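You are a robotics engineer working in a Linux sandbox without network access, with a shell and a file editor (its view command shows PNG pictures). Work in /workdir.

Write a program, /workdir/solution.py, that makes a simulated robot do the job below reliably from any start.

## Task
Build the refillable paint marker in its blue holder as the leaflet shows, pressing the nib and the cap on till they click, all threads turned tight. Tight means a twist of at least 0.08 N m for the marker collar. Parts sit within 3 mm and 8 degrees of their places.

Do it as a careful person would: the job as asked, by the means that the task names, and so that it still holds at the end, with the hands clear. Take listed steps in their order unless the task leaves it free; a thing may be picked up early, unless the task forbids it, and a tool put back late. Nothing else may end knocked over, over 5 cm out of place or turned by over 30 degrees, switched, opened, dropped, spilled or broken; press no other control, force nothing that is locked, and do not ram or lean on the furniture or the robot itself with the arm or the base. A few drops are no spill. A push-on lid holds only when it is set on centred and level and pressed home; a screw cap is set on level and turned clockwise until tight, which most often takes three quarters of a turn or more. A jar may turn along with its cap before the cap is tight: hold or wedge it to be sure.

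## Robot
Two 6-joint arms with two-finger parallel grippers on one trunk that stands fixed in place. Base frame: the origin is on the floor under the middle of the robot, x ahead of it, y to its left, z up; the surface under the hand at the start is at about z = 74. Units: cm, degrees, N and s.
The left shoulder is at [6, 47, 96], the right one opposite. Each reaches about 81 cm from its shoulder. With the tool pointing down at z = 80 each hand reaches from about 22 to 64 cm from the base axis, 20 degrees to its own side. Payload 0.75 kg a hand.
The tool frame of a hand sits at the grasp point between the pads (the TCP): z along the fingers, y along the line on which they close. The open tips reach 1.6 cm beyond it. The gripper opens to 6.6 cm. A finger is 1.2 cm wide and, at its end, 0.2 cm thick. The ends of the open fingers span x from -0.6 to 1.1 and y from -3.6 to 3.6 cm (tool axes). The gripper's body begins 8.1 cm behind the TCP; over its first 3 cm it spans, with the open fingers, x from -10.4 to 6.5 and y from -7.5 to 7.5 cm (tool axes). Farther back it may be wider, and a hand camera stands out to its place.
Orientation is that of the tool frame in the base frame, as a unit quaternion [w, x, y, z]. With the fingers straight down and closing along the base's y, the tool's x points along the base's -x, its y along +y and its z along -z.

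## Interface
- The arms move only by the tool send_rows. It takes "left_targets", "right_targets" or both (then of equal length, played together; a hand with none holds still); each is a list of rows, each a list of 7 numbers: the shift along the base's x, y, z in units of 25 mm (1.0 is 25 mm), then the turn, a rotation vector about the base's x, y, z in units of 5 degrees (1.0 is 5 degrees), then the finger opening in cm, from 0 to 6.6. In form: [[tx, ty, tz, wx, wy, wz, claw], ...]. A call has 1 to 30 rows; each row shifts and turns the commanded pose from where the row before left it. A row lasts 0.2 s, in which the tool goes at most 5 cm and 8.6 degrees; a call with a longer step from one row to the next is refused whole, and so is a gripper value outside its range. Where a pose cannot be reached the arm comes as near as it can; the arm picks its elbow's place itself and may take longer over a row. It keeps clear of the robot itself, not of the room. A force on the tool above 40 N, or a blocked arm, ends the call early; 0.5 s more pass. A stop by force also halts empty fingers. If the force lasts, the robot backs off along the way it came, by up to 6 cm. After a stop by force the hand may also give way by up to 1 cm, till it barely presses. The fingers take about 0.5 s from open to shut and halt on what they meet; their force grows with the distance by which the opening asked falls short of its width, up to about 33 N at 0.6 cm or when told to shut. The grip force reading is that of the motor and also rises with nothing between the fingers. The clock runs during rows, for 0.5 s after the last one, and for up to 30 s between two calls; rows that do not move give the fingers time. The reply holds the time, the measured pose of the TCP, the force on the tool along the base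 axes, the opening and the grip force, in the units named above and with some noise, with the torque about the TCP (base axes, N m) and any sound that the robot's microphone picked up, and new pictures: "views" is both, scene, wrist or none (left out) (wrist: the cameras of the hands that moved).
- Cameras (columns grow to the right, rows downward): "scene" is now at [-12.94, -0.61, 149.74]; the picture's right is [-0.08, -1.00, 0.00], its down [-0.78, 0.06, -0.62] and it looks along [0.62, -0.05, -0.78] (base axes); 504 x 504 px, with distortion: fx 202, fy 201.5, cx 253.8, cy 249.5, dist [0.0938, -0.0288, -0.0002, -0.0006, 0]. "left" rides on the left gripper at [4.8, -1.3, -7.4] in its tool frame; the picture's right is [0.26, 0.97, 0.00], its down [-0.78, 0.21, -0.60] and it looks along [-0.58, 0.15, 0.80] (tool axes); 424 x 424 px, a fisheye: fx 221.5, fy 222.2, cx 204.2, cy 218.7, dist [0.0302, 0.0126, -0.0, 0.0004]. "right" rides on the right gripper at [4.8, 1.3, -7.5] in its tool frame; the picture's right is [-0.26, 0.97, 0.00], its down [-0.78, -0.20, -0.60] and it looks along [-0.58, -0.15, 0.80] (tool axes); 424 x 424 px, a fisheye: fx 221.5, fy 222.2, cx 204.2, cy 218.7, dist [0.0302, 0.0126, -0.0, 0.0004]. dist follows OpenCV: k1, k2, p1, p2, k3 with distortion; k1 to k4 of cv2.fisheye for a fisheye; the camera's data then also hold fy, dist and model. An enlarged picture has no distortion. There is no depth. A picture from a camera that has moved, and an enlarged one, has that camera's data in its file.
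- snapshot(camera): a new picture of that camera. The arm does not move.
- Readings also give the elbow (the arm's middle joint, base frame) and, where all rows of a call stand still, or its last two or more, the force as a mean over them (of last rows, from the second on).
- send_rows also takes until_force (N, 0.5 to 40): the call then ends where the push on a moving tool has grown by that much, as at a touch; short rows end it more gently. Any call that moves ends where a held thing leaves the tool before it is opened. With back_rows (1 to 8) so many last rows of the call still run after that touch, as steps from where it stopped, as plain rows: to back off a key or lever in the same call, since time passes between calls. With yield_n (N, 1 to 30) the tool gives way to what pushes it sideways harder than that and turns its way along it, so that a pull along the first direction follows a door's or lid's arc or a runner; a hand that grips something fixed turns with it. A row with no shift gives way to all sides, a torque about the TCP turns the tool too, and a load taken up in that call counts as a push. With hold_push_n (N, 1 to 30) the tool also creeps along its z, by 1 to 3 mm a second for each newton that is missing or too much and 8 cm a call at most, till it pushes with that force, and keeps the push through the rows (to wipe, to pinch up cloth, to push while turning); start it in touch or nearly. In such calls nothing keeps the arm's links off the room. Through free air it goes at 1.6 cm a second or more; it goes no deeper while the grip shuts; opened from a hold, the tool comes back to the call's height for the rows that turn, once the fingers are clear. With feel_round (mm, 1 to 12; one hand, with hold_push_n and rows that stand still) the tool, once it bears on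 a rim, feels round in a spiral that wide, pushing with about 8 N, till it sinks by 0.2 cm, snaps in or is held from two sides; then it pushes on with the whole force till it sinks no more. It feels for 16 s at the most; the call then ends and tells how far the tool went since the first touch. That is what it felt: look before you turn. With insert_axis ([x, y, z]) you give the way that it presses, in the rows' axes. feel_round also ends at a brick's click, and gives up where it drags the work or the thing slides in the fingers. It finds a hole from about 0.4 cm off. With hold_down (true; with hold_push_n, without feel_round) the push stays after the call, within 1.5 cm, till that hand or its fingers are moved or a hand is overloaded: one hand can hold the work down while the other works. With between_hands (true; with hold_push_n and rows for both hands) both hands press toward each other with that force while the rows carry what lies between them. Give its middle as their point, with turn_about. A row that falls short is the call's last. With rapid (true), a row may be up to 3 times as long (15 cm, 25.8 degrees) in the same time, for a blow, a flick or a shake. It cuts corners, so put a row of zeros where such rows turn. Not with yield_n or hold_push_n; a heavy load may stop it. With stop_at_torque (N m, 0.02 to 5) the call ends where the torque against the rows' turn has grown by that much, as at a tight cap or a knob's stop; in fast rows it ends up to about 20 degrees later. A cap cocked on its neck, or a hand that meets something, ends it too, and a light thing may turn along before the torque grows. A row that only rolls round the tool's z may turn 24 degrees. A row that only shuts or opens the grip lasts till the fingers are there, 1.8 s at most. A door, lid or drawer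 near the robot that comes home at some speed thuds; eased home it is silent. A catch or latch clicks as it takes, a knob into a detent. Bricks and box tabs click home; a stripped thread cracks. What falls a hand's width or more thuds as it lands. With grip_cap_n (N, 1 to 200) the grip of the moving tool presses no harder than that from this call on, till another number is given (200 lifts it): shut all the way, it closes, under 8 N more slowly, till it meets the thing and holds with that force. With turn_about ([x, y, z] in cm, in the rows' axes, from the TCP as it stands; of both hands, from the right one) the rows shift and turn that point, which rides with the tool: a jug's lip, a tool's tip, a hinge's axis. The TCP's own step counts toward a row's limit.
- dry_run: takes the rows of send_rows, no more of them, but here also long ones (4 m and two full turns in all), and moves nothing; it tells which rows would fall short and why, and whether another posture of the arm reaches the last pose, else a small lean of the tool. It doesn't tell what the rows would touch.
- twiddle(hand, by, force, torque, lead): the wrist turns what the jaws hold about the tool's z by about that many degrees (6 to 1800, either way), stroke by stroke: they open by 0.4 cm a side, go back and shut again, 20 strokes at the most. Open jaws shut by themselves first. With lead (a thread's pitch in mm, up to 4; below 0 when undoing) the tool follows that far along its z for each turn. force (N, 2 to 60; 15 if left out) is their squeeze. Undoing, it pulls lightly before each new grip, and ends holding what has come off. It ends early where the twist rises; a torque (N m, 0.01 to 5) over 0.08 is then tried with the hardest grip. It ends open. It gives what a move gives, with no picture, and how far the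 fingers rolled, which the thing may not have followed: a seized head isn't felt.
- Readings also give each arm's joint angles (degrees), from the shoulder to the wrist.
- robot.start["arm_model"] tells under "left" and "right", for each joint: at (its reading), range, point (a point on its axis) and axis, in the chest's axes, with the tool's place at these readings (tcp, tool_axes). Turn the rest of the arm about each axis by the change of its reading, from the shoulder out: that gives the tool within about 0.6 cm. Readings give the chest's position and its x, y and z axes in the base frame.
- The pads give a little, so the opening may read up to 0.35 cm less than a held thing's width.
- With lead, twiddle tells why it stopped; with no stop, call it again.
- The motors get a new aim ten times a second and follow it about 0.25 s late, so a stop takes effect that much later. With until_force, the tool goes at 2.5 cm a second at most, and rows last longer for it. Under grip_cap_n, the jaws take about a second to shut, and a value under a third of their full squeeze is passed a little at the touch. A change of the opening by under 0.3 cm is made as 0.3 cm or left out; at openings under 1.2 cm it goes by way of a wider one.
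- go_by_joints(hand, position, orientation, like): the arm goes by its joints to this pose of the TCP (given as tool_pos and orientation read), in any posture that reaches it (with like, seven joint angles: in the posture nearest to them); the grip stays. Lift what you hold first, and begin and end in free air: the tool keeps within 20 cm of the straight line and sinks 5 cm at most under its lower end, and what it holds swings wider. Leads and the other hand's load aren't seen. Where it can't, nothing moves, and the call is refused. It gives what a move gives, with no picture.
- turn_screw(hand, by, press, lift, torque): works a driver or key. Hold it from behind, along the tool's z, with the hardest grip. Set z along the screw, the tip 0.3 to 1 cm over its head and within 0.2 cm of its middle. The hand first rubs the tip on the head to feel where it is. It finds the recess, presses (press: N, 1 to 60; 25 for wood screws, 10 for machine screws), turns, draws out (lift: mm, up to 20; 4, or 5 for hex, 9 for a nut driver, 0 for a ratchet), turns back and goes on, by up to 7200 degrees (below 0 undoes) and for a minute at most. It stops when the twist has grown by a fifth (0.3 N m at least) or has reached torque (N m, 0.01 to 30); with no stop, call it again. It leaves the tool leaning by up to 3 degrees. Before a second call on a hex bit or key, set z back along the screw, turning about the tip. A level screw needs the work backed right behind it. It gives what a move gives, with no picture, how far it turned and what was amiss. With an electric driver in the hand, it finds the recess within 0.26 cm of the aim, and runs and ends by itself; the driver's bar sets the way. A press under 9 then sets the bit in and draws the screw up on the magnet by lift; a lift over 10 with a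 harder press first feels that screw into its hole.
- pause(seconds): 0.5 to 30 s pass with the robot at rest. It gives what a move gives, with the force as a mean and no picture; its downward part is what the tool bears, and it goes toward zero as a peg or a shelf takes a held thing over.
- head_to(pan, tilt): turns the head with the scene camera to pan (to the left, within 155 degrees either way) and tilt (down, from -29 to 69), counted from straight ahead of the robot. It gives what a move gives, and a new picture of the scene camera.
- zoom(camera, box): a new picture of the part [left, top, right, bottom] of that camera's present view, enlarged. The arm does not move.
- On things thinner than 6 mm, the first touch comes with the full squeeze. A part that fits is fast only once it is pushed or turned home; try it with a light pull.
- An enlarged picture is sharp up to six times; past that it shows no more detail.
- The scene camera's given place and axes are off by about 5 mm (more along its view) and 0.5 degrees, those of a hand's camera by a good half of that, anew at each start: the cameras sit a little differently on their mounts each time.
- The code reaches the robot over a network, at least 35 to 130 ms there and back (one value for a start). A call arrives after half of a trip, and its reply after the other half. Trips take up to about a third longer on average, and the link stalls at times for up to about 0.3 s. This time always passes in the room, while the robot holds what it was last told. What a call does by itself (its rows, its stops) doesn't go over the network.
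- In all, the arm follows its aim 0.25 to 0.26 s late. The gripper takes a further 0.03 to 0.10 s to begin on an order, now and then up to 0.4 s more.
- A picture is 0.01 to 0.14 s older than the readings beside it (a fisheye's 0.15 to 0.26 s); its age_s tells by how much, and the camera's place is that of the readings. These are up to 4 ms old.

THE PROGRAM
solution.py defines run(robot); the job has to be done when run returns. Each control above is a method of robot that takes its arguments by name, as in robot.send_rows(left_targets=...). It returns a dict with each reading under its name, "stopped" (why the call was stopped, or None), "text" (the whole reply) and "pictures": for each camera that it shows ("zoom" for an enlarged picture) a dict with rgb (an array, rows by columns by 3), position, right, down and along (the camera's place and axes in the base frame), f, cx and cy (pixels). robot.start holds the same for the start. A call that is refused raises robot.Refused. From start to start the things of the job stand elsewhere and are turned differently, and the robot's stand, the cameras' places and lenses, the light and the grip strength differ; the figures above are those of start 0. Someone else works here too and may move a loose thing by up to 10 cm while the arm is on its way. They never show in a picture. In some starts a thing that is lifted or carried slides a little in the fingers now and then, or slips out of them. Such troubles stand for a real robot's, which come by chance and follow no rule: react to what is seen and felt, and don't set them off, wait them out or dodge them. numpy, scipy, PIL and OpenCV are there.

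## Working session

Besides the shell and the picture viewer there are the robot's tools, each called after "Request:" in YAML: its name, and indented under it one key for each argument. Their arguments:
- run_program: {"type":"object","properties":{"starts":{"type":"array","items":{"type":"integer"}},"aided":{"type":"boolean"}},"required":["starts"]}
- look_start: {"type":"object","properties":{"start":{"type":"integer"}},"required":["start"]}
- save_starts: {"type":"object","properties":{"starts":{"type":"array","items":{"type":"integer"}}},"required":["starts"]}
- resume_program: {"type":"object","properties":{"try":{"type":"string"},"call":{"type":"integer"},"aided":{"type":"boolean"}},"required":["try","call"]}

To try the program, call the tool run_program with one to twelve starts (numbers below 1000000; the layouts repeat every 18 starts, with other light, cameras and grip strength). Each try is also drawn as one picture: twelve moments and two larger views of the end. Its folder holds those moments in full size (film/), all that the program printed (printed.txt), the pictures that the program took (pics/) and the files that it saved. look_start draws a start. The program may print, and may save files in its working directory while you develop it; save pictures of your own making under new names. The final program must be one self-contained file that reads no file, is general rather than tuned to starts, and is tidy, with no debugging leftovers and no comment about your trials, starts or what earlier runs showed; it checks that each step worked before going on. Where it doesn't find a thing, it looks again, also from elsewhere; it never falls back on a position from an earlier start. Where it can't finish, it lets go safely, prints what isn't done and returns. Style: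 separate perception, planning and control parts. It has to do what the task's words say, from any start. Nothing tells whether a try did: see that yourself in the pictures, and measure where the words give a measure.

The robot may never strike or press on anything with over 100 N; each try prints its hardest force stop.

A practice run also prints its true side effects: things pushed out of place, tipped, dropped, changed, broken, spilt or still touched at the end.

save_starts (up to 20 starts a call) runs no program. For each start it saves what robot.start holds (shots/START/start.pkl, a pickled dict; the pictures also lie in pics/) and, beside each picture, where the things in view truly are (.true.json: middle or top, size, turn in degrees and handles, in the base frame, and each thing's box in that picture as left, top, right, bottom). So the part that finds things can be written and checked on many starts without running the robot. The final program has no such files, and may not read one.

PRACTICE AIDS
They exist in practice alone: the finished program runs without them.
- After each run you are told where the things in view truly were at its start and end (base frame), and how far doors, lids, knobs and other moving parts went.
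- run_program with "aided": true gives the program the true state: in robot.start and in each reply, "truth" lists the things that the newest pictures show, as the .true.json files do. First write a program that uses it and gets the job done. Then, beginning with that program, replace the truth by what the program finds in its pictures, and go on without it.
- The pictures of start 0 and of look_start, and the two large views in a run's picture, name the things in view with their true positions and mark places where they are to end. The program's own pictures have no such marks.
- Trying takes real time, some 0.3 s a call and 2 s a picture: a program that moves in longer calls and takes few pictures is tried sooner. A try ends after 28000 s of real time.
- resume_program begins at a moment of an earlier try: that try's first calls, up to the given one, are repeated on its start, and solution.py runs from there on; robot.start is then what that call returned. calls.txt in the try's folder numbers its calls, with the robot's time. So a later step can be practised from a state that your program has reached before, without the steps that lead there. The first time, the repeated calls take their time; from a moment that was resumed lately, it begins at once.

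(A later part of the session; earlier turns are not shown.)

```bash
cd /workdir && cat src/00* src/10*
```

```text
"""Builds the refillable paint marker in its holder.

Parts of this file: geometry, models, perception, planning, control, the job.
Units are cm, degrees, N and s. A pose is a 4 x 4 matrix.
"""
from contextlib import suppress
from dataclasses import dataclass, field
from functools import cache

import cv2
import numpy as np
from scipy.optimize import least_squares
from scipy.spatial import ConvexHull
from scipy.spatial.transform import Rotation

# ======================================================================
# Geometry
# ======================================================================

UP = np.array([0.0, 0.0, 1.0])


def unit(v):
    v = np.asarray(v, float)
    return v / (np.linalg.norm(v, axis=-1, keepdims=True) + 1e-12)


def axis_rotation(angle, i, j):
    """The turn that takes axis i toward axis j; an array of angles gives an array of matrices."""
    angle = np.radians(angle)
    matrix = np.zeros(np.shape(angle) + (3, 3)) + np.eye(3)
    matrix[..., i, i] = matrix[..., j, j] = np.cos(angle)
    matrix[..., j, i], matrix[..., i, j] = np.sin(angle), -np.sin(angle)
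    return matrix


def rot_y(angle):
    return axis_rotation(angle, 2, 0)


def rot_z(angle):
    return axis_rotation(angle, 0, 1)


def from_rotvec(vector):
    return cv2.Rodrigues(np.radians(np.asarray(vector, float)))[0]


def to_rotvec(matrix):
    return np.degrees(Rotation.from_matrix(matrix).as_rotvec())


def pose_of(position=(0, 0, 0), rotation=np.eye(3)):
    pose = np.zeros(np.broadcast_shapes(np.shape(position)[:-1], np.shape(rotation)[:-2]) + (4, 4))
    pose[..., :3, :3], pose[..., :3, 3], pose[..., 3, 3] = rotation, position, 1
    return pose


def inverse(pose):
    return np.linalg.inv(pose)


def apply(pose, points):
    return np.asarray(points, float) @ pose[:3, :3].T + pose[:3, 3]


def shifted(pose, shift):
    return pose_of(pose[..., :3, 3] + shift, pose[..., :3, :3])


def turned(pose, rotation, about):
    return pose_of(about - rotation @ about, rotation) @ pose


def moved(pose, twist, about):
    """The pose turned about a point and shifted; the twist is the shift followed by the rotation vector."""
    return shifted(turned(pose, from_rotvec(twist[3:]), about), twist[:3])


def twist_between(start, end):
    return np.r_[end[:3, 3] - start[:3, 3], to_rotvec(end[:3, :3] @ start[:3, :3].T)]


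def raised(pose, height):
    """The pose moved along its own z."""
    return shifted(pose, pose[..., :3, 2] * height)


def angle_between(a, b):
    return float(np.degrees(np.arccos(np.clip(unit(a) @ unit(b), -1, 1))))


def aligning(a, b):
    """The smallest rotation that takes direction a to direction b."""
    return from_rotvec(unit(np.cross(a, b)) * angle_between(a, b))


def azimuth(v):
    return np.degrees(np.arctan2(v[..., 1], v[..., 0]))


def heading(angle):
    return rot_z(angle)[..., 0]


def wrapped(angle, period=360.0):
    return (angle + period / 2) % period - period / 2


def flat_distance(a, b):
    return float(np.hypot(a[0] - b[0], a[1] - b[1]))


def grid_points(*spans):
    return np.stack(np.meshgrid(*(np.linspace(*span) for span in spans)), axis=-1).reshape(-1, len(spans))


# ======================================================================
# Models: shapes of the things and of the robot
# ======================================================================

class Solid:
    """A round or six-sided solid about the z axis.

    Its profile runs from the foot outward, up and inward again. Each point of it is
    (radius, height, whether an edge shows there, colour of the face that follows)."""
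    CELL = 0.02
    FLATS = heading(np.array([30.0, 90.0, 150.0]))[:, :2]

    def __init__(self, profile, hexagon=False):
        self.hexagon = hexagon
        self.rz = np.array([p[:2] for p in profile], float)
        self.marked = [p[2] for p in profile]
        self.colours = [p[3] for p in profile]
        step = np.roll(self.rz, -1, axis=0) - self.rz
        self.lengths = np.linalg.norm(step, axis=1)
        self.normals = unit(np.c_[step[:, 1], -step[:, 0]])
        self.low, self.high = self.rz[:, 1].min(), self.rz[:, 1].max()
        self.radius = self.rz[:, 0].max() * (1.155 if hexagon else 1)
        cells = np.round((self.rz - [0, self.low]) / self.CELL).astype(np.int32) + [0, 2]
        grid = np.zeros(cells.max(axis=0)[::-1] + 4, np.uint8)
        cv2.fillPoly(grid, [cells], 1)
        self.grid = cv2.erode(grid, np.ones((3, 3), np.uint8)) > 0
        self.hull = np.concatenate([self.ring(r, z, np.arange(18) * np.pi / 9)[0] for r, z in self.rz])
        self.shell = np.concatenate([
            self.ring(r, z, np.linspace(0, 2 * np.pi, int(r * 45) + 2))[0]
            for start, run, length in zip(self.rz, step, self.lengths)
            for r, z in np.linspace(start, start + run, int(length * 7) + 2)])

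    def contains(self, points):
        flat = points[..., :2]
        r = np.abs(flat @ self.FLATS.T).max(axis=-1) if self.hexagon else np.hypot(flat[..., 0], flat[..., 1])
        column = np.minimum(r / self.CELL + 0.5, self.grid.shape[1] - 1).astype(int)
        row = np.clip((points[..., 2] - self.low) / self.CELL + 2.5, 0, self.grid.shape[0] - 1).astype(int)
        return self.grid[row, column]

    def hides(self, points, eye):
        rays = unit(eye - points)
        to_middle = np.array([0, 0, (self.low + self.high) / 2]) - points
        along = (to_middle * rays).sum(axis=1)
        chord = self.radius ** 2 + (self.high - self.low) ** 2 / 4 - (to_middle ** 2).sum(axis=1) + along ** 2
        half = np.sqrt(np.maximum(chord, 0))
        near = (chord > 0) & (along + half > 0)
        hidden = np.zeros(len(points), bool)
        if near.any():
            first, last = np.maximum(along - half, 0.05)[near], (along + half)[near]
            t = first[:, None] + (last - first)[:, None] * np.linspace(0, 1, 70) ** 1.3
            hidden[near] = self.contains(points[near, None] + t[..., None] * rays[near, None]).any(axis=1)
        return hidden

    def ring(self, r, z, angles):
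        """Points round the solid, with the outward and the running direction at each."""
        facing = np.floor(angles / (np.pi / 3)) * np.pi / 3 + np.pi / 6 if self.hexagon else angles
        out = np.stack([np.cos(facing), np.sin(facing), 0 * facing], axis=1)
        run = np.stack([-out[:, 1], out[:, 0], 0 * facing], axis=1)
        return out * r + run * (r * np.tan(angles - facing))[:, None] + UP * z, out, run

    def faces_eye(self, k, points, out, eye):
        return ((eye - points) * (out * self.normals[k, 0] + UP * self.normals[k, 1])).sum(axis=1) > 0

    def edges(self, eye, spacing):
        """Points and directions of the edges turned to the eye, and whether each lies on an outline."""
        found = []
        for k, (r, z) in enumerate(self.rz):
            if r > 0:
                count = 6 * max(2, int(r * 1.05 / spacing))
                points, out, run = self.ring(r, z, (np.arange(count) + 0.5) * 2 * np.pi / count)
                before, after = (self.faces_eye(j, points, out, eye) for j in (k - 1, k))
                keep = (before | after) if self.marked[k] else (before ^ after)
                found.append((points[keep], run[keep], (before ^ after)[keep]))
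            r2, z2 = self.rz[(k + 1) % len(self.rz)]
            count = int(self.lengths[k] / spacing + 0.5)
            if self.normals[k, 0] == 0 or r + r2 == 0 or count == 0:
                continue
            for angle, outline in self.seams(k, eye):
                ends = [self.ring(a, b, np.array([angle]))[0][0] for a, b in ((r, z), (r2, z2))]
                points = ends[0] + np.outer((np.arange(count) + 0.5) / count, ends[1] - ends[0])
                found.append((points, np.tile(unit(ends[1] - ends[0]), (count, 1)), np.full(count, outline)))
        return [np.concatenate(x) for x in zip(*found)]

    def skin(self, eye, spacing):
        """Points on the faces turned to the eye, and their colours."""
        points, colours = [], []
        for k, (start, end) in enumerate(zip(self.rz, np.roll(self.rz, -1, axis=0))):
            rows = max(1, int(self.lengths[k] / spacing + 0.5)) * (self.lengths[k] > 0.11)
            for row in range(rows):
                r, z = start + (end - start) * (row + 0.5) / rows
                count = int(2 * np.pi * r / spacing)
                ring, out, _ = self.ring(r, z, (np.arange(count) + row / 2) * 2 * np.pi / max(count, 1))
                square = (unit(eye - ring) * (out * self.normals[k, 0] + UP * self.normals[k, 1])).sum(axis=1) > 0.4
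                points.append(ring[square])
                colours += [self.colours[k]] * square.sum()
        return np.concatenate(points), np.array(colours)

    def seams(self, k, eye):
        """Angles round the axis at which face k shows a lengthwise edge."""
        (r, z), (nr, nz) = self.rz[k], self.normals[k]
        if self.hexagon:
            seen = self.faces_eye(k, *self.ring(r, z, (np.arange(6) + 0.5) * np.pi / 3)[:2], eye)
            return [(j * np.pi / 3, seen[j - 1] ^ seen[j]) for j in range(6) if seen[j - 1] or seen[j]]
        c = (nr * r - nz * (eye[2] - z)) / (nr * np.hypot(eye[0], eye[1]) + 1e-9)
        if nr < 0 or abs(c) >= 1:
            return []
        return [(np.arctan2(eye[1], eye[0]) + s * np.arccos(c), True) for s in (1, -1)]


class Block:
    """A convex body given by its corners."""

    def __init__(self, corners):
        self.corners = np.array(corners, float)
        hull = ConvexHull(self.corners)
        self.planes = hull.equations
        self.creases = [(np.intersect1d(hull.simplices[i], hull.simplices[j]), i, j)
                        for i, near in enumerate(hull.neighbors) for j in near
                        if i < j and self.planes[i, :3] @ self.planes[j, :3] < 0.99]
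        self.hull = np.concatenate([np.linspace(*self.corners[ends], 8) for ends, _, _ in self.creases])

    def hides(self, points, eye):
        depth = points @ self.planes[:, :3].T + self.planes[:, 3] + 0.01
        rate = (eye - points) @ self.planes[:, :3].T
        t = -depth / np.where(np.abs(rate) < 1e-9, 1e-9, rate)
        return np.where(rate < 0, t, 0).max(axis=1) < np.where(rate >= 0, t, 1).min(axis=1)

    def edges(self, eye, spacing):
        seen = self.planes[:, :3] @ eye + self.planes[:, 3] > 0
        found = []
        for ends, i, j in self.creases:
            a, b = self.corners[ends]
            count = int(np.clip(np.linalg.norm(b - a) / spacing, 1, 80))
            if seen[i] or seen[j]:
                found.append((a + np.outer((np.arange(count) + 0.5) / count, b - a),
                              np.tile(unit(b - a), (count, 1)), np.full(count, seen[i] ^ seen[j])))
        return [np.concatenate(x) for x in zip(*found)]


def box(xs, ys, zs):
    return Block([(x, y, z) for x in xs for y in ys for z in zs])


def lathe(colour, *profile, hexagon=False):
    """A solid from points (radius, height), each with, if need be, SMOOTH and another colour from there on."""
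    points = []
    for r, z, *more in profile:
        colour = next((m for m in more if m != SMOOTH), colour)
        points.append((r, z, SMOOTH not in more, colour))
    return Solid(points, hexagon)


SMOOTH = 'smooth'


def lying(direction):
    """The turn of a part that lies on its side with its top toward this direction."""
    return rot_z(direction) @ rot_y(90) @ rot_z(30)


@dataclass(eq=False)
class Part:
    """A part stands on its foot. In the marker, heights are those of that foot above the board: the part
    meets narrow openings at its mouths, comes to rest by its own weight at rest and is home at its seat.

    A grip is (height on the part, how far the fingertips reach past that point, how far it lies off the pads' middle).
    Between the fingers, a soft part keeps only a share of its width, one of its squashes."""
    name: str
    solids: list
    mouths: tuple = ()
    rest: float = 0.0
    seat: float = 0.0
    grips: tuple = ()
    width: float = 0.0
    squeeze: float = 200
    stands_well: bool = True
    squashes: tuple = (1.0,)

    def __post_init__(self):
        self.height = max(s.high for s in self.solids)
        self.radius = max(s.rz[:, 0].max() for s in self.solids)
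        self.hull = np.concatenate([s.hull for s in self.solids])

    def middle(self, pose):
        return apply(pose, UP * self.height / 2)

    def resting(self, rotation, place):
        """The pose in which the part, turned like this, rests on a floor with its middle over the place."""
        offset = -rotation[:, 2] * self.height / 2
        return pose_of(place + np.r_[offset[:2], -(self.hull @ rotation[2]).min()], rotation)


BARREL = Part('barrel', [
    lathe('black', (0, 0), (1.41, 0), (1.41, 2.38), (0, 2.38), hexagon=True),
    lathe('black', (0, 1), (1.395, 1), (1.395, 3.2, 'pink'), (1.395, 3.4, 'black'), (1.395, 7.38, 'pink'),
          (1.395, 7.8, 'black'), (1.395, 8.45), (1.047, 8.5, SMOOTH), (1.047, 9.9, SMOOTH), (0.9, 9.9),
          (0.9, 2, SMOOTH), (0, 2))],
    mouths=(3.82,), rest=1.59, seat=1.59, grips=((7.0, 0.8, 0), (7.0, 0.3, 0)), width=2.77)
BALL = Part('ball', [
    lathe('steel', *[(0.6 * np.sin(a) * (0.1 < a < 3.1), 0.6 - 0.6 * np.cos(a), SMOOTH) for a in np.linspace(0, np.pi, 17)])],
    rest=11.2, seat=2.0, grips=((0.6, 0.12, 0),), width=1.2, squeeze=10, stands_well=False)
VALVE = Part('valve', [
    lathe('white', (0, 0), (0.51, 0), (0.8, 0.61, SMOOTH), (0.8, 2.2, SMOOTH), (1.025, 2.2), (1.025, 2.9, SMOOTH),
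          (0.915, 3.0, SMOOTH), (0.3, 3.0, 'blue'), (0.3, 3.87, SMOOTH), (0.19, 4.0, SMOOTH), (0, 4.0))],
    mouths=(11.1,), rest=9.29, seat=9.29, grips=((2.6, 0.3, 0),), width=2.02, stands_well=False)
RING = Part('foam ring', [
    lathe('yellow', (0.45, 0), (0.757, 0), (0.757, 0.91), (0.45, 0.91), (0.37, 0.83, 'dark yellow'), (0.37, 0.08, 'yellow'))],
    mouths=(13.25,), rest=12.29, seat=12.29, grips=((0.55, 0.25, 0), (0.6, 0.2, 0.3), (0.6, 0.2, -0.3)),
    width=1.52, squeeze=3, squashes=(0.92, 0.88, 0.96, 1.0))
COLLAR = Part('collar', [
    lathe('grey', (1.1, 0), (1.42, 0), (1.42, 1.58), (1.255, 1.6, SMOOTH), (1.255, 3.19), (0.98, 3.19),
          (0.98, 4.5), (0.615, 4.5), (0.51, 4.4, 'dark grey'), (0.51, 3.0, SMOOTH), (1.1, 2.8, SMOOTH))],
    mouths=(12.3,), rest=11.05, seat=10.15, grips=((1.0, 0.55, 0), (1.0, 0.25, 0)), width=2.84)
NIB = Part('nib', [
    lathe('felt', (0, 0), (0.39, 0), (0.48, 0.1, SMOOTH), (0.48, 2.63, SMOOTH), (0.375, 3.07, SMOOTH),
          (0.15, 3.3, SMOOTH), (0, 3.3))],
    mouths=(14.55,), rest=13.44, seat=13.29, grips=((2.2, 0.4, 0), (2.2, 0.15, 0)), width=0.96, stands_well=False,
    squashes=(0.89, 0.94, 1.0))
CAP = Part('cap', [
    lathe('pink', (1.36, 0), (1.528, 0), (1.528, 5.42), (1.365, 5.6), (0, 5.6), (0, 5.3, 'dark pink'),
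          (1.36, 5.3, SMOOTH))],
    mouths=(13.35,), rest=11.85, seat=11.72, grips=((3.4, 0.8, 0), (3.4, 0.3, 0)), width=3.02)
PARTS = [BARREL, BALL, VALVE, RING, COLLAR, NIB, CAP]
THREAD_PITCH = 0.3

# The holder's frame has its origin on the board, x away from the robot and z up.
HOLDER = [lathe('navy', (0, 0), (5.21, 0), (5.21, 1.38, SMOOTH), (5.05, 1.6, SMOOTH), (0, 1.6)),
          lathe('navy', (0, 1), (1.83, 1, SMOOTH), (1.83, 1.61), (1.83, 3.82), (1.46, 3.82), (1.46, 1.2, SMOOTH),
                (0, 1.2), hexagon=True)]
BOARD_X, BOARD_Y, BOARD_THICKNESS = (-18.0, 8.0), (-22.5, 22.5), 1.2
BOARD = box(BOARD_X, BOARD_Y, (-BOARD_THICKNESS, 0))
PEDESTAL_PLACE, PEDESTAL_SEAT = (-12.0, 14.0), 1.0
STANDS = [(lathe('wood', (hole, 0), (radius, 0), (radius, height), (hole, height)), pose_of([x, y, 0]))
          for x, y, hole, radius, height in ((-5, 19, 0.85, 1.65, 2.4), (-5, -19, 0.5, 1.3, 1.6),
                                             (*PEDESTAL_PLACE, 0.45, 0.8, 1.2))]

# The leaflet's frame has its origin in the middle of its lower edge, y along that edge and z up the sheet.
LEAFLET_WIDTH, LEAFLET_LENGTH, LEAFLET_LEAN = 42.0, 29.7, 28.0
LEAFLET = box((-0.6, 3.0), (-LEAFLET_WIDTH / 2 - 1.2, LEAFLET_WIDTH / 2 + 1.2), (-0.3, LEAFLET_LENGTH + 1))

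PLATE_EDGE, PLATE_TOP = 19.5, 84.0


def placed(solids, pose=np.eye(4)):
    """A body is a list of solids, each with its pose."""
    return [(solid, pose) for solid in solids]


def carried(body, pose):
    return [(solid, pose @ own) for solid, own in body]


@dataclass
class Scene:
    """What is known of the things on the table. Loose parts have poses, fitted ones heights in the marker."""
    board: np.ndarray
    holder: np.ndarray
    leaflet: np.ndarray = None
    loose: dict = field(default_factory=dict)
    fitted: dict = field(default_factory=dict)

    @property
    def table(self):
        return self.board[2, 3] - BOARD_THICKNESS

    def on_board(self, points):
        x, y, _ = np.moveaxis(apply(inverse(self.board), points), -1, 0)
        return (x > BOARD_X[0]) & (x < BOARD_X[1]) & (y > BOARD_Y[0]) & (y < BOARD_Y[1])

    def floor(self, points):
        """The height at which a thing rests at these points."""
        def near(pose, radius):
            return np.linalg.norm((points - pose[:3, 3])[..., :2], axis=-1) < radius

        return (self.table + BOARD_THICKNESS * self.on_board(points) + HOLDER[0].high * near(self.holder, HOLDER[0].radius)
                + PEDESTAL_SEAT * near(self.board @ STANDS[-1][1], STANDS[-1][0].radius))

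    def marker(self, but=None):
        """The holder with what has been built in it, in the holder's frame."""
        return placed(HOLDER) + [pair for part, height in self.fitted.items() if part not in (but, BALL)
                                 for pair in placed(part.solids, pose_of(UP * height))]

    def fixtures(self):
        """The body of the board with its stands and of the marker."""
        return carried(placed([BOARD]) + STANDS, self.board) + carried(self.marker(), self.holder)

    def surroundings(self, but=None):
        """Everything that may hide a part."""
        return self.fixtures() + self.loose_bodies(but) + placed([] if self.leaflet is None else [LEAFLET], self.leaflet)

    def loose_bodies(self, but=None):
        return [pair for part, pose in self.loose.items() if part is not but for pair in placed(part.solids, pose)]

    @property
    def top(self):
        """The height of the marker above the board."""
        return max(solid.high + pose[2, 3] for solid, pose in self.marker())


FINGERTIP, PAD_X = 1.56, 0.35


def finger(side, opening, back=-3.5, margin=0.0):
    """One finger in the tool frame, from its tip to the given z."""
    tip = [(PAD_X + s * (0.494 + margin), y, FINGERTIP + margin) for s in (-1, 1) for y in (-margin, 0.188 + margin)]
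    root = [(PAD_X + s * (w + margin), y, -3.5) for s in (-1, 1)
            for w, y in ((2.305, 0.504 - margin), (1.514, 2.364 + margin))]
    tip, root = np.array(tip), np.array(root)
    root = tip + (root - tip) * (FINGERTIP - back) / (FINGERTIP + 3.5)
    return Block((np.r_[tip, root] + [0, opening / 2, 0]) * [1, side, 1])


class Linkage:
    """The links of one arm, and how its joint readings map to the true pose of the tool.

    Joints are taken in the order waist, shoulder, elbow, forearm roll, wrist pitch, tool roll."""
    UPPER_ARM, FOREARM, HAND = np.array([5.955, 0, 30.0]), 30.0, 19.97
    ERROR_SPREAD = np.r_[[3.0] * 6, [1.0] * 3, [0.3] * 2, [1.0] * 2, [0.08] * 3, [0.3] * 3]

    def __init__(self, shoulder):
        self.shoulder = np.array(shoulder, float)
        self.sightings = []
        self.set_errors(np.zeros(len(self.ERROR_SPREAD)))

    def set_errors(self, errors):
        self.errors = errors
        self.base = moved(np.eye(4), np.r_[errors[6:11], 0], self.shoulder)
        self.flange = moved(np.eye(4), errors[13:], np.zeros(3))

    def nominal_pose(self, q):
        upper = rot_z(q[..., 0]) @ rot_y(q[..., 1])
        fore = upper @ rot_y(q[..., 2])
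        tool = fore @ rot_z(q[..., 3]) @ rot_y(q[..., 4]) @ rot_z(q[..., 5])
        return pose_of(self.shoulder + upper @ self.UPPER_ARM + fore[..., 2] * self.FOREARM
                       + tool[..., 2] * self.HAND, tool)

    def nominal_joints(self, pose):
        """Joints with the elbow up and the wrist bent forward; a pose out of reach gives a straight elbow."""
        wrist = pose[..., :3, 3] - pose[..., :3, 2] * self.HAND - self.shoulder
        out, up = np.hypot(wrist[..., 0], wrist[..., 1]), wrist[..., 2]
        upper, crank = np.linalg.norm(self.UPPER_ARM), np.arctan2(self.UPPER_ARM[0], self.UPPER_ARM[2])
        bend = np.arccos(np.clip((out ** 2 + up ** 2 - upper ** 2 - self.FOREARM ** 2)
                                 / (2 * upper * self.FOREARM), -1, 1))
        lean = np.arctan2(out, up) - np.arctan2(self.FOREARM * np.sin(bend), upper + self.FOREARM * np.cos(bend))
        waist, shoulder, elbow = azimuth(wrist), np.degrees(lean - crank), np.degrees(bend + crank)
        hand = rot_y(-shoulder - elbow) @ rot_z(-waist) @ pose[..., :3, :3]
        return np.stack([waist, shoulder, elbow, azimuth(hand[..., 2]),
                         np.degrees(np.arccos(np.clip(hand[..., 2, 2], -1, 1))),
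                         np.degrees(np.arctan2(hand[..., 2, 1], -hand[..., 2, 0]))], axis=-1)

    def offsets(self, q):
        upper, fore = np.sin(np.radians(q[..., 1])), np.sin(np.radians(q[..., 1] + q[..., 2]))
        offsets = np.zeros(q.shape) + self.errors[:6]
        offsets[..., 1] += self.errors[11] * (upper + 0.6 * fore)
        offsets[..., 2] += self.errors[12] * fore
        return offsets

    def pose(self, q):
        return self.base @ self.nominal_pose(q + self.offsets(q)) @ self.flange

    def joints(self, pose):
        true = self.nominal_joints(inverse(self.base) @ pose @ inverse(self.flange))
        return true - self.offsets(true - self.offsets(true))

    def learn(self, q, seen, doubt):
        """Takes in that the tool was seen at this pose while the joints read q."""
        self.sightings.append((q, seen, np.hypot(2 * doubt, np.repeat([0.08, 0.2], 3))))
        readings, poses, doubts = (np.array(x) for x in zip(*self.sightings))

        def misfit(errors):
            self.set_errors(errors)
            model = self.pose(readings)
            turn = to_rotvec(model[:, :3, :3] @ poses[:, :3, :3].transpose(0, 2, 1))
            miss = np.c_[(model - poses)[:, :3, 3], turn] / doubts
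            return np.r_[miss.ravel() / (1 + (miss.ravel() / 3) ** 2) ** 0.25, errors / self.ERROR_SPREAD]

        self.set_errors(least_squares(misfit, self.errors, x_scale=self.ERROR_SPREAD, max_nfev=30).x)
```

```bash
cd /workdir && cat src/30*
```

```text
# ======================================================================
# Planning
# ======================================================================

class HeightMap:
    """The height of everything on the table but one part: exact, and widened by a close and by a wide margin."""
    CELL, CORNER, SIZE = 0.2, np.array([0.0, -80.0]), (500, 800)

    def __init__(self, scene, but=None):
        x, y = np.meshgrid(*(c + self.CELL * np.arange(n) for c, n in zip(self.CORNER, self.SIZE)), indexing='ij')
        points = np.stack([x, y, np.full(x.shape, scene.table)], axis=-1)
        heights = np.where(x < PLATE_EDGE, PLATE_TOP, scene.floor(points)).astype(np.float32)
        if scene.leaflet is not None:
            back, along = (points - scene.leaflet[:3, 3]) @ heading(azimuth(scene.leaflet[:3, 2])), \
                apply(inverse(scene.leaflet), points)[..., 1]
            rise = np.clip((back + 0.5) / np.tan(np.radians(LEAFLET_LEAN)), 0, LEAFLET_LENGTH * scene.leaflet[2, 2])
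            heights = np.maximum(heights, scene.table + rise * (np.abs(along) < LEAFLET_WIDTH / 2 + 0.5), dtype=np.float32)
        for solid, pose in carried(STANDS, scene.board) + carried(scene.marker(but), scene.holder) + scene.loose_bodies(but):
            skin = apply(pose, solid.shell)
            np.maximum.at(heights, self.cells(skin), skin[:, 2])
        self.exact, self.close, self.wide = (cv2.dilate(heights, cv2.getStructuringElement(cv2.MORPH_ELLIPSE, (size, size)))
                                             for size in (1, 3, 13))

    def cells(self, points):
        cells = np.clip(np.round((points[..., :2] - self.CORNER) / self.CELL).astype(int), 0, np.array(self.SIZE) - 1)
        return cells[..., 0], cells[..., 1]

    def clearance(self, tools, points, layer):
        """For each tool pose, the least height of the points above one layer of the map."""
        at = points @ np.swapaxes(tools[..., :3, :3], -1, -2) + tools[..., None, :3, 3]
        return (at[..., 2] - layer[self.cells(at)]).min(axis=-1)

    def headroom(self, tools, opening, load=np.zeros((0, 3))):
        """How far the hand, with the points of its load, is above all that comes within the wide margin."""
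        return np.minimum(self.clearance(tools, np.r_[finger_points(opening), load], self.wide),
                          self.clearance(tools, PALM_POINTS, self.wide) - 0.5)


@cache
def finger_points(opening, slimmer=0.0):
    """Points on the skin of both fingers, whose edges may be drawn in a little."""
    corners = finger(1, opening).corners
    corners[:, 0] -= slimmer * np.sign(corners[:, 0] - PAD_X)
    found = [grid_points((-2.1, 2.8, 5), (opening / 2 + 0.4, opening / 2 + 3.0, 3), (-7.0, -4.5, 3))]
    for t in (0, 0.08, 0.18, 0.3, 0.45, 0.62, 0.8, 1):
        a, b, c, d = corners[:4] + t * (corners[4:] - corners[:4])
        found += [np.linspace(p, q, 2 + int(np.linalg.norm(p - q) / (0.5 + t)), endpoint=False)
                  for p, q in ((a, b), (b, d), (d, c), (c, a))]
    return np.concatenate(found + [points * [1, -1, 1] for points in found])


# The gripper's rail, the bracket on one side of it, the camera on the other, and the wrist.
PALM_POINTS = np.r_[grid_points((-3.0, 3.0, 4), (-7.5, 7.5, 8), (-11.1, -8.1, 2)),
                    grid_points((-10.5, -4.5, 4), (-2.6, 2.6, 3), (-13.0, -8.3, 3)),
                    grid_points((4.5, 6.5, 2), (-2.5, 2.5, 3), (-9.0, -6.6, 2)),
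                    grid_points((-3.3, 3.3, 3), (-3.3, 3.3, 3), (-16.0, -13.5, 2)),
                    grid_points((-5.0, 5.0, 4), (-5.0, 5.0, 4), (-25.0, -19.0, 2))]
LEANS, SPINS = np.arange(-130, 131, 10.0), np.arange(0, 360, 10.0)
WIDE_OPEN = 6.6


def opening_for(part):
    return part.width + 1.1


def strain(q):
    """A cost for postures near the limits of the joints or a straight elbow or wrist; infinite beyond them."""
    shoulder, elbow, roll, pitch, twist = np.moveaxis(q[..., 1:], -1, 0)
    allowed = (shoulder < 66) & (elbow > 27) & (elbow < 165) & (pitch > 14) & (pitch < 118) \
        & (np.abs(roll) < 160) & (np.abs(twist) < 165)
    cost = (np.maximum(55 - elbow, 0) / 18) ** 2 + (np.maximum(35 - pitch, 0) / 15) ** 2 \
        + (roll / 130) ** 2 + (twist / 130) ** 2
    return np.where(allowed, cost, np.inf)


def grasp_pose(grip, lean, spin):
    """The tool in the frame of the part. It leans from the part's axis by lean, toward the direction spin."""
    rotation = rot_z(spin) @ rot_y(180 - lean)
    return pose_of(UP * grip[0] - rotation @ np.array([PAD_X + grip[2], 0, FINGERTIP - grip[1]]), rotation)


def grasps_of(part):
    """The tool's poses in the frame of a part, by hold and by spin; and the lean of each hold."""
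    holds = [(grip, lean) for grip in part.grips for lean in LEANS]
    return np.array([grasp_pose(grip, lean, SPINS) for grip, lean in holds]), np.array([lean for _, lean in holds])


def grasp_frame(pose):
    """The pose turned about its axis so that, if it lies, its x points down."""
    axis = pose[:3, 2]
    return pose_of(pose[:3, 3], rot_z(azimuth(axis) if abs(axis[2]) < 0.95 else 0) @ rot_y(
        angle_between(axis, UP) if abs(axis[2]) < 0.95 else 90 - 90 * np.sign(axis[2])))


def hand_cost(links, heights, tools, opening, lift):
    """What it costs to have the tool at these poses and to raise it from there; infinite where it can't be."""
    able = (np.abs(tools[..., 2, 1]) < 0.4) & (tools[..., 2, 2] < -0.2)
    cost = np.full(able.shape, np.inf)
    cost[able] = np.maximum(*(strain(links.joints(shifted(tools[able], UP * up))) for up in (0, lift))) \
        + (tools[able, 2, 1] / 0.15) ** 2
    able = np.isfinite(cost)
    tools = tools[able]
    for fine, fingers, finger_layer, palm_layer, above in (
            (np.inf, finger_points(opening, 0.25), heights.exact, heights.exact, 0.1),
            (12.0, finger_points(opening), heights.exact, heights.close, 0.3),
            (6.0, finger_points(opening), heights.close, heights.wide, 0.5),
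            (1.0, finger_points(opening + 0.8), heights.close, heights.wide, 2.5)):
        cost[able] += np.where((heights.clearance(tools, fingers, finger_layer) < 0.05)
                               | (heights.clearance(tools, PALM_POINTS, palm_layer) < above), fine, 0)
    return cost


def lean_cost(lean):
    """A slight lean shows the camera best how a part meets the marker."""
    return np.where((lean > -1) & (lean < 71), np.maximum(np.abs(lean - 21) - 5, 0) ** 2 / 400, np.inf)


def release_height(part):
    return part.rest + (0.35 if part is VALVE else 0.2)


def seating_cost(links, heights, scene, part, tools):
    """The cost of tool poses, given in the frame of the part, for setting that part into the marker."""
    low = release_height(part)
    return hand_cost(links, heights, raised(scene.holder, low) @ tools, part.width + 0.8, scene.top + 2.5 - low)


def staging_poses(scene, heights, part):
    """Poses in which a part can be put down on the board with room round it, and the risk of each."""
    places = apply(scene.board, grid_points((-14, 4, 10), (-18, 18, 19), (0, 0, 1)))
    radii = np.array([1.5, 2.5, 3.5, 4.5, 5.5, 7.0])
    round_them = places[:, None, None] + radii[:, None, None] * heading(np.arange(0, 360, 20.0))
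    free = np.cumprod((heights.wide[heights.cells(round_them)] < places[0, 2] + 0.3).all(axis=2), axis=1).sum(axis=1)
    free *= heights.wide[heights.cells(places)] < places[0, 2] + 0.3
    chosen = []
    for k in np.argsort(-free + 0.02 * np.linalg.norm(places - scene.holder[:3, 3], axis=1)):
        if free[k] and len(chosen) < 8 and all(flat_distance(places[k], places[j]) > 5.9 for j in chosen):
            chosen.append(k)
    found = []
    for k in chosen:
        found.append((part.resting(np.eye(3), places[k]), 0.0 if part.stands_well else 5.0))
        for direction in np.arange(0, 360, 30.0) if part is not BALL else ():
            span = places[k] + np.outer(np.linspace(-0.5, 0.5, 9) * part.height, heading(direction))
            if scene.on_board(span).all() and heights.wide[heights.cells(span)].max() < places[0, 2] + 0.3:
                found.append((part.resting(lying(direction), places[k]), 0.5))
    return np.array([pose for pose, _ in found]), np.array([risk for _, risk in found])


@dataclass
class Leg:
    """One arm takes a part with the tool at this pose and brings it to the goal or, without one, to the marker."""
    side: str
    tool: np.ndarray
    goal: np.ndarray
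    cost: float


def plan_leg(scene, linkages, part, surcharge):
    """The first leg of the cheapest way of a loose part to the marker, or None.

    On that way it may be put down twice, to be taken in another hold or by the other hand."""
    regrasp = 3.0
    heights, (grasps, leans), sides = HeightMap(scene, part), grasps_of(part), list(linkages)

    def costs(pose):
        return np.array([hand_cost(links, heights, grasp_frame(pose) @ grasps, opening_for(part), 5.0)
                         for links in linkages.values()]) + (0.15 * (np.arange(len(leans)) >= len(LEANS)) + (leans < 0))[:, None]

    fees = np.array([surcharge[side] for side in sides])[:, None]
    taking = costs(scene.loose[part])
    seating = np.array([seating_cost(links, heights, scene, part, grasps) for links in linkages.values()])
    seating = seating.reshape(len(sides), -1, 6, 6).min(axis=2).max(axis=2) if part is BARREL else seating.min(axis=2)
    seating = seating + lean_cost(leans) + fees
    start, goals = taking.min(axis=2), [None]
    total = (start + seating)[None]
    if total.min() > regrasp + 2:
        stages, risks = staging_poses(scene, heights, part)
        table = np.array([costs(pose).min(axis=2) for pose in stages]).reshape(-1, *start.shape)
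        to_go = (table + seating).min(axis=(1, 2)) + regrasp + risks
        onward = (table[:, None] + table + fees).min(axis=(2, 3)) + to_go
        to_go = np.minimum(to_go, onward.min(axis=1, initial=np.inf) + regrasp + risks)
        total, goals = np.r_[total, start + table + fees + to_go[:, None, None]], goals + list(stages)
    goal, side, hold = np.unravel_index(total.argmin(), total.shape)
    if np.isfinite(total.min()):
        tool = grasp_frame(scene.loose[part]) @ grasps[hold, taking[side, hold].argmin()]
        return Leg(sides[side], tool, goals[goal], total.min())
    return None


def plan_seating(scene, links, part, hold):
    """The turn about the marker's axis at which a held part is best set in, or None."""
    turns = np.arange(0, 360, 60.0 if part is BARREL else 10.0)
    cost = seating_cost(links, HeightMap(scene, part), scene, part, pose_of(rotation=rot_z(turns)) @ inverse(hold))
    return turns[cost.argmin()] if np.isfinite(cost.min()) else None


def plan_setting_down(scene, links, part, hold, goal=None):
    """The pose in which a held part is best put down, at the goal if that can be; or None."""
    heights = HeightMap(scene, part)
    for poses, risks in ([([goal], [0.0])] if goal is not None else []) + [staging_poses(scene, heights, part)]:
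        places = [np.r_[part.middle(pose)[:2], scene.board[2, 3]] for pose in poses]
        options = np.array([[part.resting(pose[:3, :3] @ rot_z(turn), place) for turn in SPINS]
                            for pose, place in zip(poses, places)]).reshape(-1, 4, 4)
        cost = hand_cost(links, heights, options @ inverse(hold), opening_for(part), 5.0) + np.repeat(risks, len(SPINS))
        if np.isfinite(cost).any():
            return options[cost.argmin()]
    return None


def plan_clasp(scene, linkages, part, surcharge, sweeps=(0,)):
    """How a part on the marker is best held, to be turned through one of the sweeps (in steps of spin).

    Gives the arm, the tool's pose in the frame of the part at the start of the sweep, and its angle."""
    heights, (grasps, leans) = HeightMap(scene, part), grasps_of(part)
    tools = pose_of(scene.holder[:3, 3] + UP * part.seat) @ grasps
    best = (np.inf, None)
    for side, links in linkages.items():
        cost = hand_cost(links, heights, tools, opening_for(part), 7.0) + surcharge[side] \
            + (lean_cost(leans) + (leans / 20) ** 2 / 2 + 0.3 * (np.arange(len(leans)) >= len(LEANS)))[:, None]
        twist = links.joints(tools)[..., 5]
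        for sweep in sweeps:
            unbroken = np.abs(np.roll(twist, sweep, axis=1) - twist) < 10 * sweep + 90
            worst = np.max([np.roll(cost, k, axis=1) for k in range(sweep + 1)], axis=0) + 30 / (sweep + 1)
            worst[~unbroken] = np.inf
            if worst.min() < best[0]:
                best = (worst.min(), (side, grasps[np.unravel_index(worst.argmin(), worst.shape)], 10.0 * sweep))
    return best[1]


def plan_view(links, heights, mount, target, swing=0.0):
    """A pose of the tool, swung from the arm's own direction, from which its camera sees round a point; or None."""
    outward = azimuth(target - links.shoulder)
    yaw, tilt, distance = grid_points((-60, 60, 9), (0, 40, 5), (21, 36, 4)).T
    rotations = rot_z(outward + yaw) @ rot_y(180 - tilt)
    tools = pose_of(target - rotations @ unit([-0.35, 0, 1]) * distance[:, None] - rotations @ mount[:3, 3], rotations)
    cost = strain(links.joints(tools)) + distance / 6 + np.abs(tilt - 12) / 25 + np.abs(yaw - swing) / 12
    cost[(heights.headroom(tools, WIDE_OPEN) < 3) | (tools[:, 2, 3] < target[2] + 12)] = np.inf
    return (tools[cost.argmin()], cost.min()) if np.isfinite(cost.min()) else (None, np.inf)


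def plan_bore_view(links, heights, mount, eye):
    """A pose of the tool that has its camera at the eye, with what lies straight below in the picture; or None."""
    yaw, tilt, spin = grid_points((-40, 40, 5), (0, 40, 9), (-150, 150, 11)).T
    rotations = rot_z(azimuth(eye - links.shoulder) + yaw) @ rot_y(180 - tilt) @ rot_z(spin)
    tools = pose_of(eye - rotations @ mount[:3, 3], rotations)
    down = -rotations[:, 2]
    cost = strain(links.joints(tools)) + (spin / 150) ** 2
    cost[(down @ mount[:3, 2] < 0.7) | (down[:, 0] < -0.3) | (heights.headroom(tools, WIDE_OPEN) < 1.5)] = np.inf
    return tools[cost.argmin()] if np.isfinite(cost.min()) else None


def transit(links, heights, start, end, opening, load):
    """Joint goals from one posture to another, with the arm raised and drawn in as far as the things ask."""
    t = np.linspace(0, 1, 41)[:, None]
    hump = np.minimum(np.minimum(t, 1 - t) * 5, 1)
    best = (-np.inf, None)
    for rise, fold in ((0, 0), (3, 0), (6, 0), (10, 0), (12, 10), (15, 0), (20, 18), (22, 5), (30, 25), (40, 35)):
        way = start + (end - start) * np.clip(t * 1.4 - 0.2, 0, 1) + hump * np.array([0, -rise, fold, 0, 0, 0])
        room = heights.headroom(links.pose(way), opening, load)
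        needed = np.minimum(2.0, np.where(t[:, 0] < 0.5, room[0], room[-1]) - 0.3 + 3 * hump[:, 0])
        if (room - needed).min() > best[0]:
            best = ((room - needed).min(), way[[6, 8, 32, 34, 40]] if rise else way[-1:])
        if best[0] >= 0:
            break
    return best[1]
```

```bash
cd /workdir && cat src/40*
```

```text
# ======================================================================
# Control
# ======================================================================

class Setback(Exception):
    """A step did not work."""


class Lag:
    """How far each joint's aim has to lead it: a sag, and a play in the sense of its motion."""
    SCATTER = np.array([0.07, 0.12, 0.15, 0.1, 0.15, 0.15])
    PLAY = np.array([0.15, 0.7, 0.45, 0.1, 0.2, 0.2])

    def __init__(self):
        self.values = np.c_[[0, -0.9, -0.5, 0, 0, 0], self.PLAY]
        self.doubt = np.zeros((6, 2, 2))
        self.loosen(1.0, 1.0)

    def loosen(self, sag, play=0.0):
        self.doubt[:, 0, 0] += (sag * self.PLAY) ** 2
        self.doubt[:, 1, 1] += (0.5 * play * self.PLAY) ** 2

    def lead(self, sense):
        return self.values[:, 0] + sense * self.values[:, 1]

    def note(self, lag, sense, slid):
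        surprise = lag - self.lead(sense)
        telling = (sense != 0) & (slid | (surprise * sense > 0))
        row = np.c_[np.ones(6), sense]
        spread = np.einsum('jab,jb->ja', self.doubt, row)
        gain = spread / ((spread * row).sum(axis=1) + self.SCATTER ** 2)[:, None] * telling[:, None]
        self.values += gain * surprise[:, None]
        self.values[:, 1] = np.clip(self.values[:, 1], 0.2 * self.PLAY, 2.5 * self.PLAY)
        self.doubt -= gain[:, :, None] * spread[:, None, :]


class Arm:
    """Moves one arm by its joints. They stick, so each is aimed past its goal by the lag that it has shown."""
    ROW_UNITS = np.repeat([2.5, 5.0], 3)
    STIFFNESS = np.array([43.0, 265.0, 227.0, 10.4, 37.1, 10.4])
    NEGLIGIBLE = np.array([0.025, 0.06, 0.08, 0.1, 0.08, 0.15])

    def __init__(self, robot, side):
        self.robot, self.side = robot, side
        self.reply = robot.start
        self.links = Linkage(robot.start['arm_model'][side]['point'][1] + np.array(robot.start['chest position']))
        self.lag = Lag()
        self.aim, self.aim_known = self.joints, False
        self.opening = min(self.width, WIDE_OPEN)
        self.load, self.hold = None, None
        self.parked, self.wood, self.clicked = False, None, False
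        self.lens = View(robot.start['pictures'][side])
        self.mount = inverse(self.links.nominal_pose(self.joints)) @ self.lens.pose
        self.mount = fit_mount([(robot.start['pictures'][side], self.width)], self.mount)

    @property
    def joints(self):
        w, x, y, z = self.reply[self.side + '_orientation']
        return self.links.nominal_joints(pose_of(self.reply[self.side + '_tool_pos'],
                                                 Rotation.from_quat([x, y, z, w]).as_matrix()))

    @property
    def pose(self):
        return self.links.pose(self.joints)

    @property
    def width(self):
        return self.reply[self.side + '_gripper_width']

    @property
    def holding(self):
        """Whether the fingers are as far apart as the load asks."""
        return self.load is not None and -0.55 < self.width - self.load.width < 0.3

    def hiders(self, with_load=True):
        load = placed(self.load.solids, self.pose @ self.hold) if self.load and with_load else []
        return finger_hiders(self.pose, self.width) + load

    def load_points(self):
        return apply(self.hold, self.load.hull[::2]) if self.load else np.zeros((0, 3))

    def send(self, aims, **options):
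        """Sends one row for each set of joint aims."""
        poses = self.links.nominal_pose(np.array([self.aim, *aims]))
        rows = [np.r_[twist_between(a, b) / self.ROW_UNITS, self.opening].tolist() for a, b in zip(poses, poses[1:])]
        for first in range(0, len(rows), 30):
            self.reply = self.robot.send_rows(**{self.side + '_targets': rows[first:first + 30]}, **options)
            self.aim = aims[min(first + 30, len(rows)) - 1]
            sound = str(self.reply.get('heard'))
            self.clicked = (self.clicked or 'snap' in sound or 'click' in sound) and 'pop' not in sound
            if self.reply['stopped']:
                self.aim, self.aim_known = self.joints + self.lag.lead(0), False
                self.lag.loosen(1.0)
                raise Setback(f"the {self.side} arm stopped: {self.reply['stopped']}")

    def stepped(self, aims):
        """The way through the aims, cut into rows of a length that the robot takes."""
        rows = []
        for start, end in zip([self.aim, *aims], aims):
            poses = self.links.nominal_pose(np.linspace(start, end, 9))
            shift = 8 * np.linalg.norm(np.diff(poses[:, :3, 3], axis=0), axis=1).max()
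            turn = 8 * np.linalg.norm(to_rotvec(poses[1:, :3, :3] @ poses[:-1, :3, :3].transpose(0, 2, 1)), axis=1).max()
            count = int(np.ceil(max(shift / 3.5, turn / 7.5, np.abs(end - start).max() / 9, 1)))
            rows += list(np.linspace(start, end, count + 1)[1:])
        return rows

    def follow(self, goals, free=True, rest=0, **options):
        """Goes through the joint goals and rests for some rows; free tells that nothing is touched on the way."""
        before, goals = self.joints, np.array(goals)
        sense, turning, aims = np.zeros(6), before, []
        for goal in goals:
            going = np.abs(goal - turning) > self.NEGLIGIBLE
            sense, turning = np.where(going, np.sign(goal - turning), sense), np.where(going, goal, turning)
            aims.append(goal + self.lag.lead(sense))
        self.send(self.stepped(aims) + aims[-1:] * rest, **options)
        change = min(0.12 + np.abs(goals[-1] - before).max() / 25, 1.0)
        self.lag.loosen(change, change)
        if free:
            self.lag.note(self.aim - self.joints, sense, (self.joints - before) * sense > 0.1)

    def slide(self, goal, pace=1.0, **options):
        """Goes along a straight line, pace cm to the row."""
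        start = self.pose
        twist = twist_between(start, goal)
        count = int(np.ceil(max(np.linalg.norm(twist[:3]) / pace, np.linalg.norm(twist[3:]) / 6, 3)))
        line = np.array([moved(start, twist * k / count, start[:3, 3]) for k in range(1, count + 1)])
        self.follow(self.links.joints(line), **options)

    def settle(self, goal, sideways=0.06, upright=0.12, point=np.zeros(3), tries=6):
        """Corrects the arm till a point of the tool is near enough to where the goal pose has it."""
        for _ in range(tries):
            miss = apply(self.pose, point) - apply(goal, point)
            if np.hypot(miss[0], miss[1]) < sideways and abs(miss[2]) < upright:
                return
            self.slide(goal, pace=0.5)

    def levers(self, point):
        """How far a point of the tool moves for a degree of each joint."""
        q = self.joints
        here = apply(self.links.pose(q), point)
        return np.array([(apply(self.links.pose(q + 0.01 * e), point) - here) * 100 for e in np.eye(6)])

    def press(self, point, most, deepest):
        """Bears straight down at a point of the tool, harder and harder, till something clicks, the force
        reads most or the point has sunk by deepest."""
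        q, start = self.joints, self.pose
        sinking, *sideways = (self.links.joints(shifted(start, 0.1 * way)) * 10 - self.links.joints(start) * 10
                              for way in (-UP, *np.eye(3)[:2]))
        give = -self.levers(point)[:, 2] * (180 / np.pi) ** 2 / 100 / self.STIFFNESS
        base, trim = q + self.lag.lead(np.clip(sinking / 0.2, -1, 1)), np.zeros(6)
        for force in np.arange(2.0, 45.0, 2.5):
            drift = apply(self.pose, point) - apply(start, point)
            trim -= 0.7 * drift[:2] @ sideways
            self.send(list(np.linspace(self.aim, base - sinking * drift[2] + give * force + trim, 4)[1:]))
            log('  press', force, apply(self.pose, point) - apply(start, point), self.reply[self.side + '_wrist_force'], self.width, self.reply.get('heard'))  # dev
            if self.clicked or self.reply[self.side + '_wrist_force'][2] > most or drift[2] < -deepest:
                break
        self.send(list(np.linspace(self.aim, self.joints + self.lag.lead(0), 5)[1:]))

    def wind(self, tool, centre, angle, sink, twist):
        """Turns the tool from a pose clockwise round an upright axis, sinking. Tells whether it met that twist."""
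        shares = np.linspace(0, 1, int(angle / 6) + 1)[1:]
        goals = [self.links.joints(shifted(turned(tool, rot_z(-angle * t), centre), -UP * sink * t)) for t in shares]
        try:
            self.follow(goals, free=False, stop_at_torque=twist)
        except Setback:
            if 'torque' not in self.reply['stopped']:
                raise
            return True
        return False

    def entry_steps(self, point, target):
        """Turns of waist, shoulder and one more joint that bring a point of the tool to the target, and how
        far the point lies beside the arc along which the shoulder alone would take it there."""
        q, levers = self.joints, self.levers(point)
        outward = np.abs(levers @ unit(np.cross(levers[0], levers[1])))
        used = [0, 1, 2 if outward[3:5].max() < 0.17 else 3 + int(np.argmax(outward[3:5]))]
        steps = np.zeros(6)
        for _ in range(2):
            steps[used] += np.linalg.solve(levers[used].T, target - apply(self.links.pose(q + steps), point))
        return steps, float(np.linalg.norm((steps * [1, 0, 1, 1, 1, 1] @ levers)[:2]))

    def line_up(self, point, target, tolerance, tries=8):
        for _ in range(tries):
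            steps, beside = self.entry_steps(point, target)
            if beside < tolerance:
                return
            self.follow(np.linspace(self.joints, self.joints + steps * [1, 0, 1, 1, 1, 1], 4)[1:])

    def dip(self, point, height):
        """Lowers a point of the tool to a height with the shoulder alone, which keeps it on a known arc."""
        q = self.joints
        here, lower = (apply(self.links.pose(q + [0, turn, 0, 0, 0, 0]), point)[2] for turn in (0, 1))
        self.follow(np.linspace(q, q + [0, (height - here) / (lower - here), 0, 0, 0, 0], 6)[1:], free=False)

    def take_bearings(self):
        """Gives the robot the present aim outright, so that the rows count from a known pose again."""
        if not self.aim_known:
            pose = self.links.nominal_pose(self.aim)
            x, y, z, w = Rotation.from_matrix(pose[:3, :3]).as_quat().tolist()
            self.reply = self.robot.go_by_joints(hand=self.side, position=pose[:3, 3].tolist(), orientation=[w, x, y, z],
                                                 like=list(self.reply[self.side + '_joint angles']))
            self.aim_known = True
            self.lag = Lag()

    def grip(self, opening, force=200):
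        """Opens or shuts the fingers. The robot stops once if something that they held comes loose meanwhile."""
        self.opening = float(min(opening, WIDE_OPEN))
        try:
            self.send([self.aim], grip_cap_n=force)
        except Setback:
            self.send([self.aim], grip_cap_n=force)

    def look(self):
        return View(self.robot.snapshot(camera=self.side)['pictures'][self.side], self.pose @ self.mount)

    def look_at(self, points, margin=0.0):
        """An enlarged picture that holds the points, with a margin in cm."""
        self.lens.pose = self.pose @ self.mount
        pixels = self.lens.project(points)
        low, high = pixels.min(axis=0), pixels.max(axis=0)
        half = np.clip((high - low).max() / 2 + margin * self.lens.scale(np.mean(points, axis=0)), 36, 150)
        middle = np.clip((low + high) / 2, half, self.lens.size - half)
        reply = self.robot.zoom(camera=self.side, box=np.r_[middle - half, middle + half].tolist())
        return View(reply['pictures']['zoom'], self.lens.pose)
```

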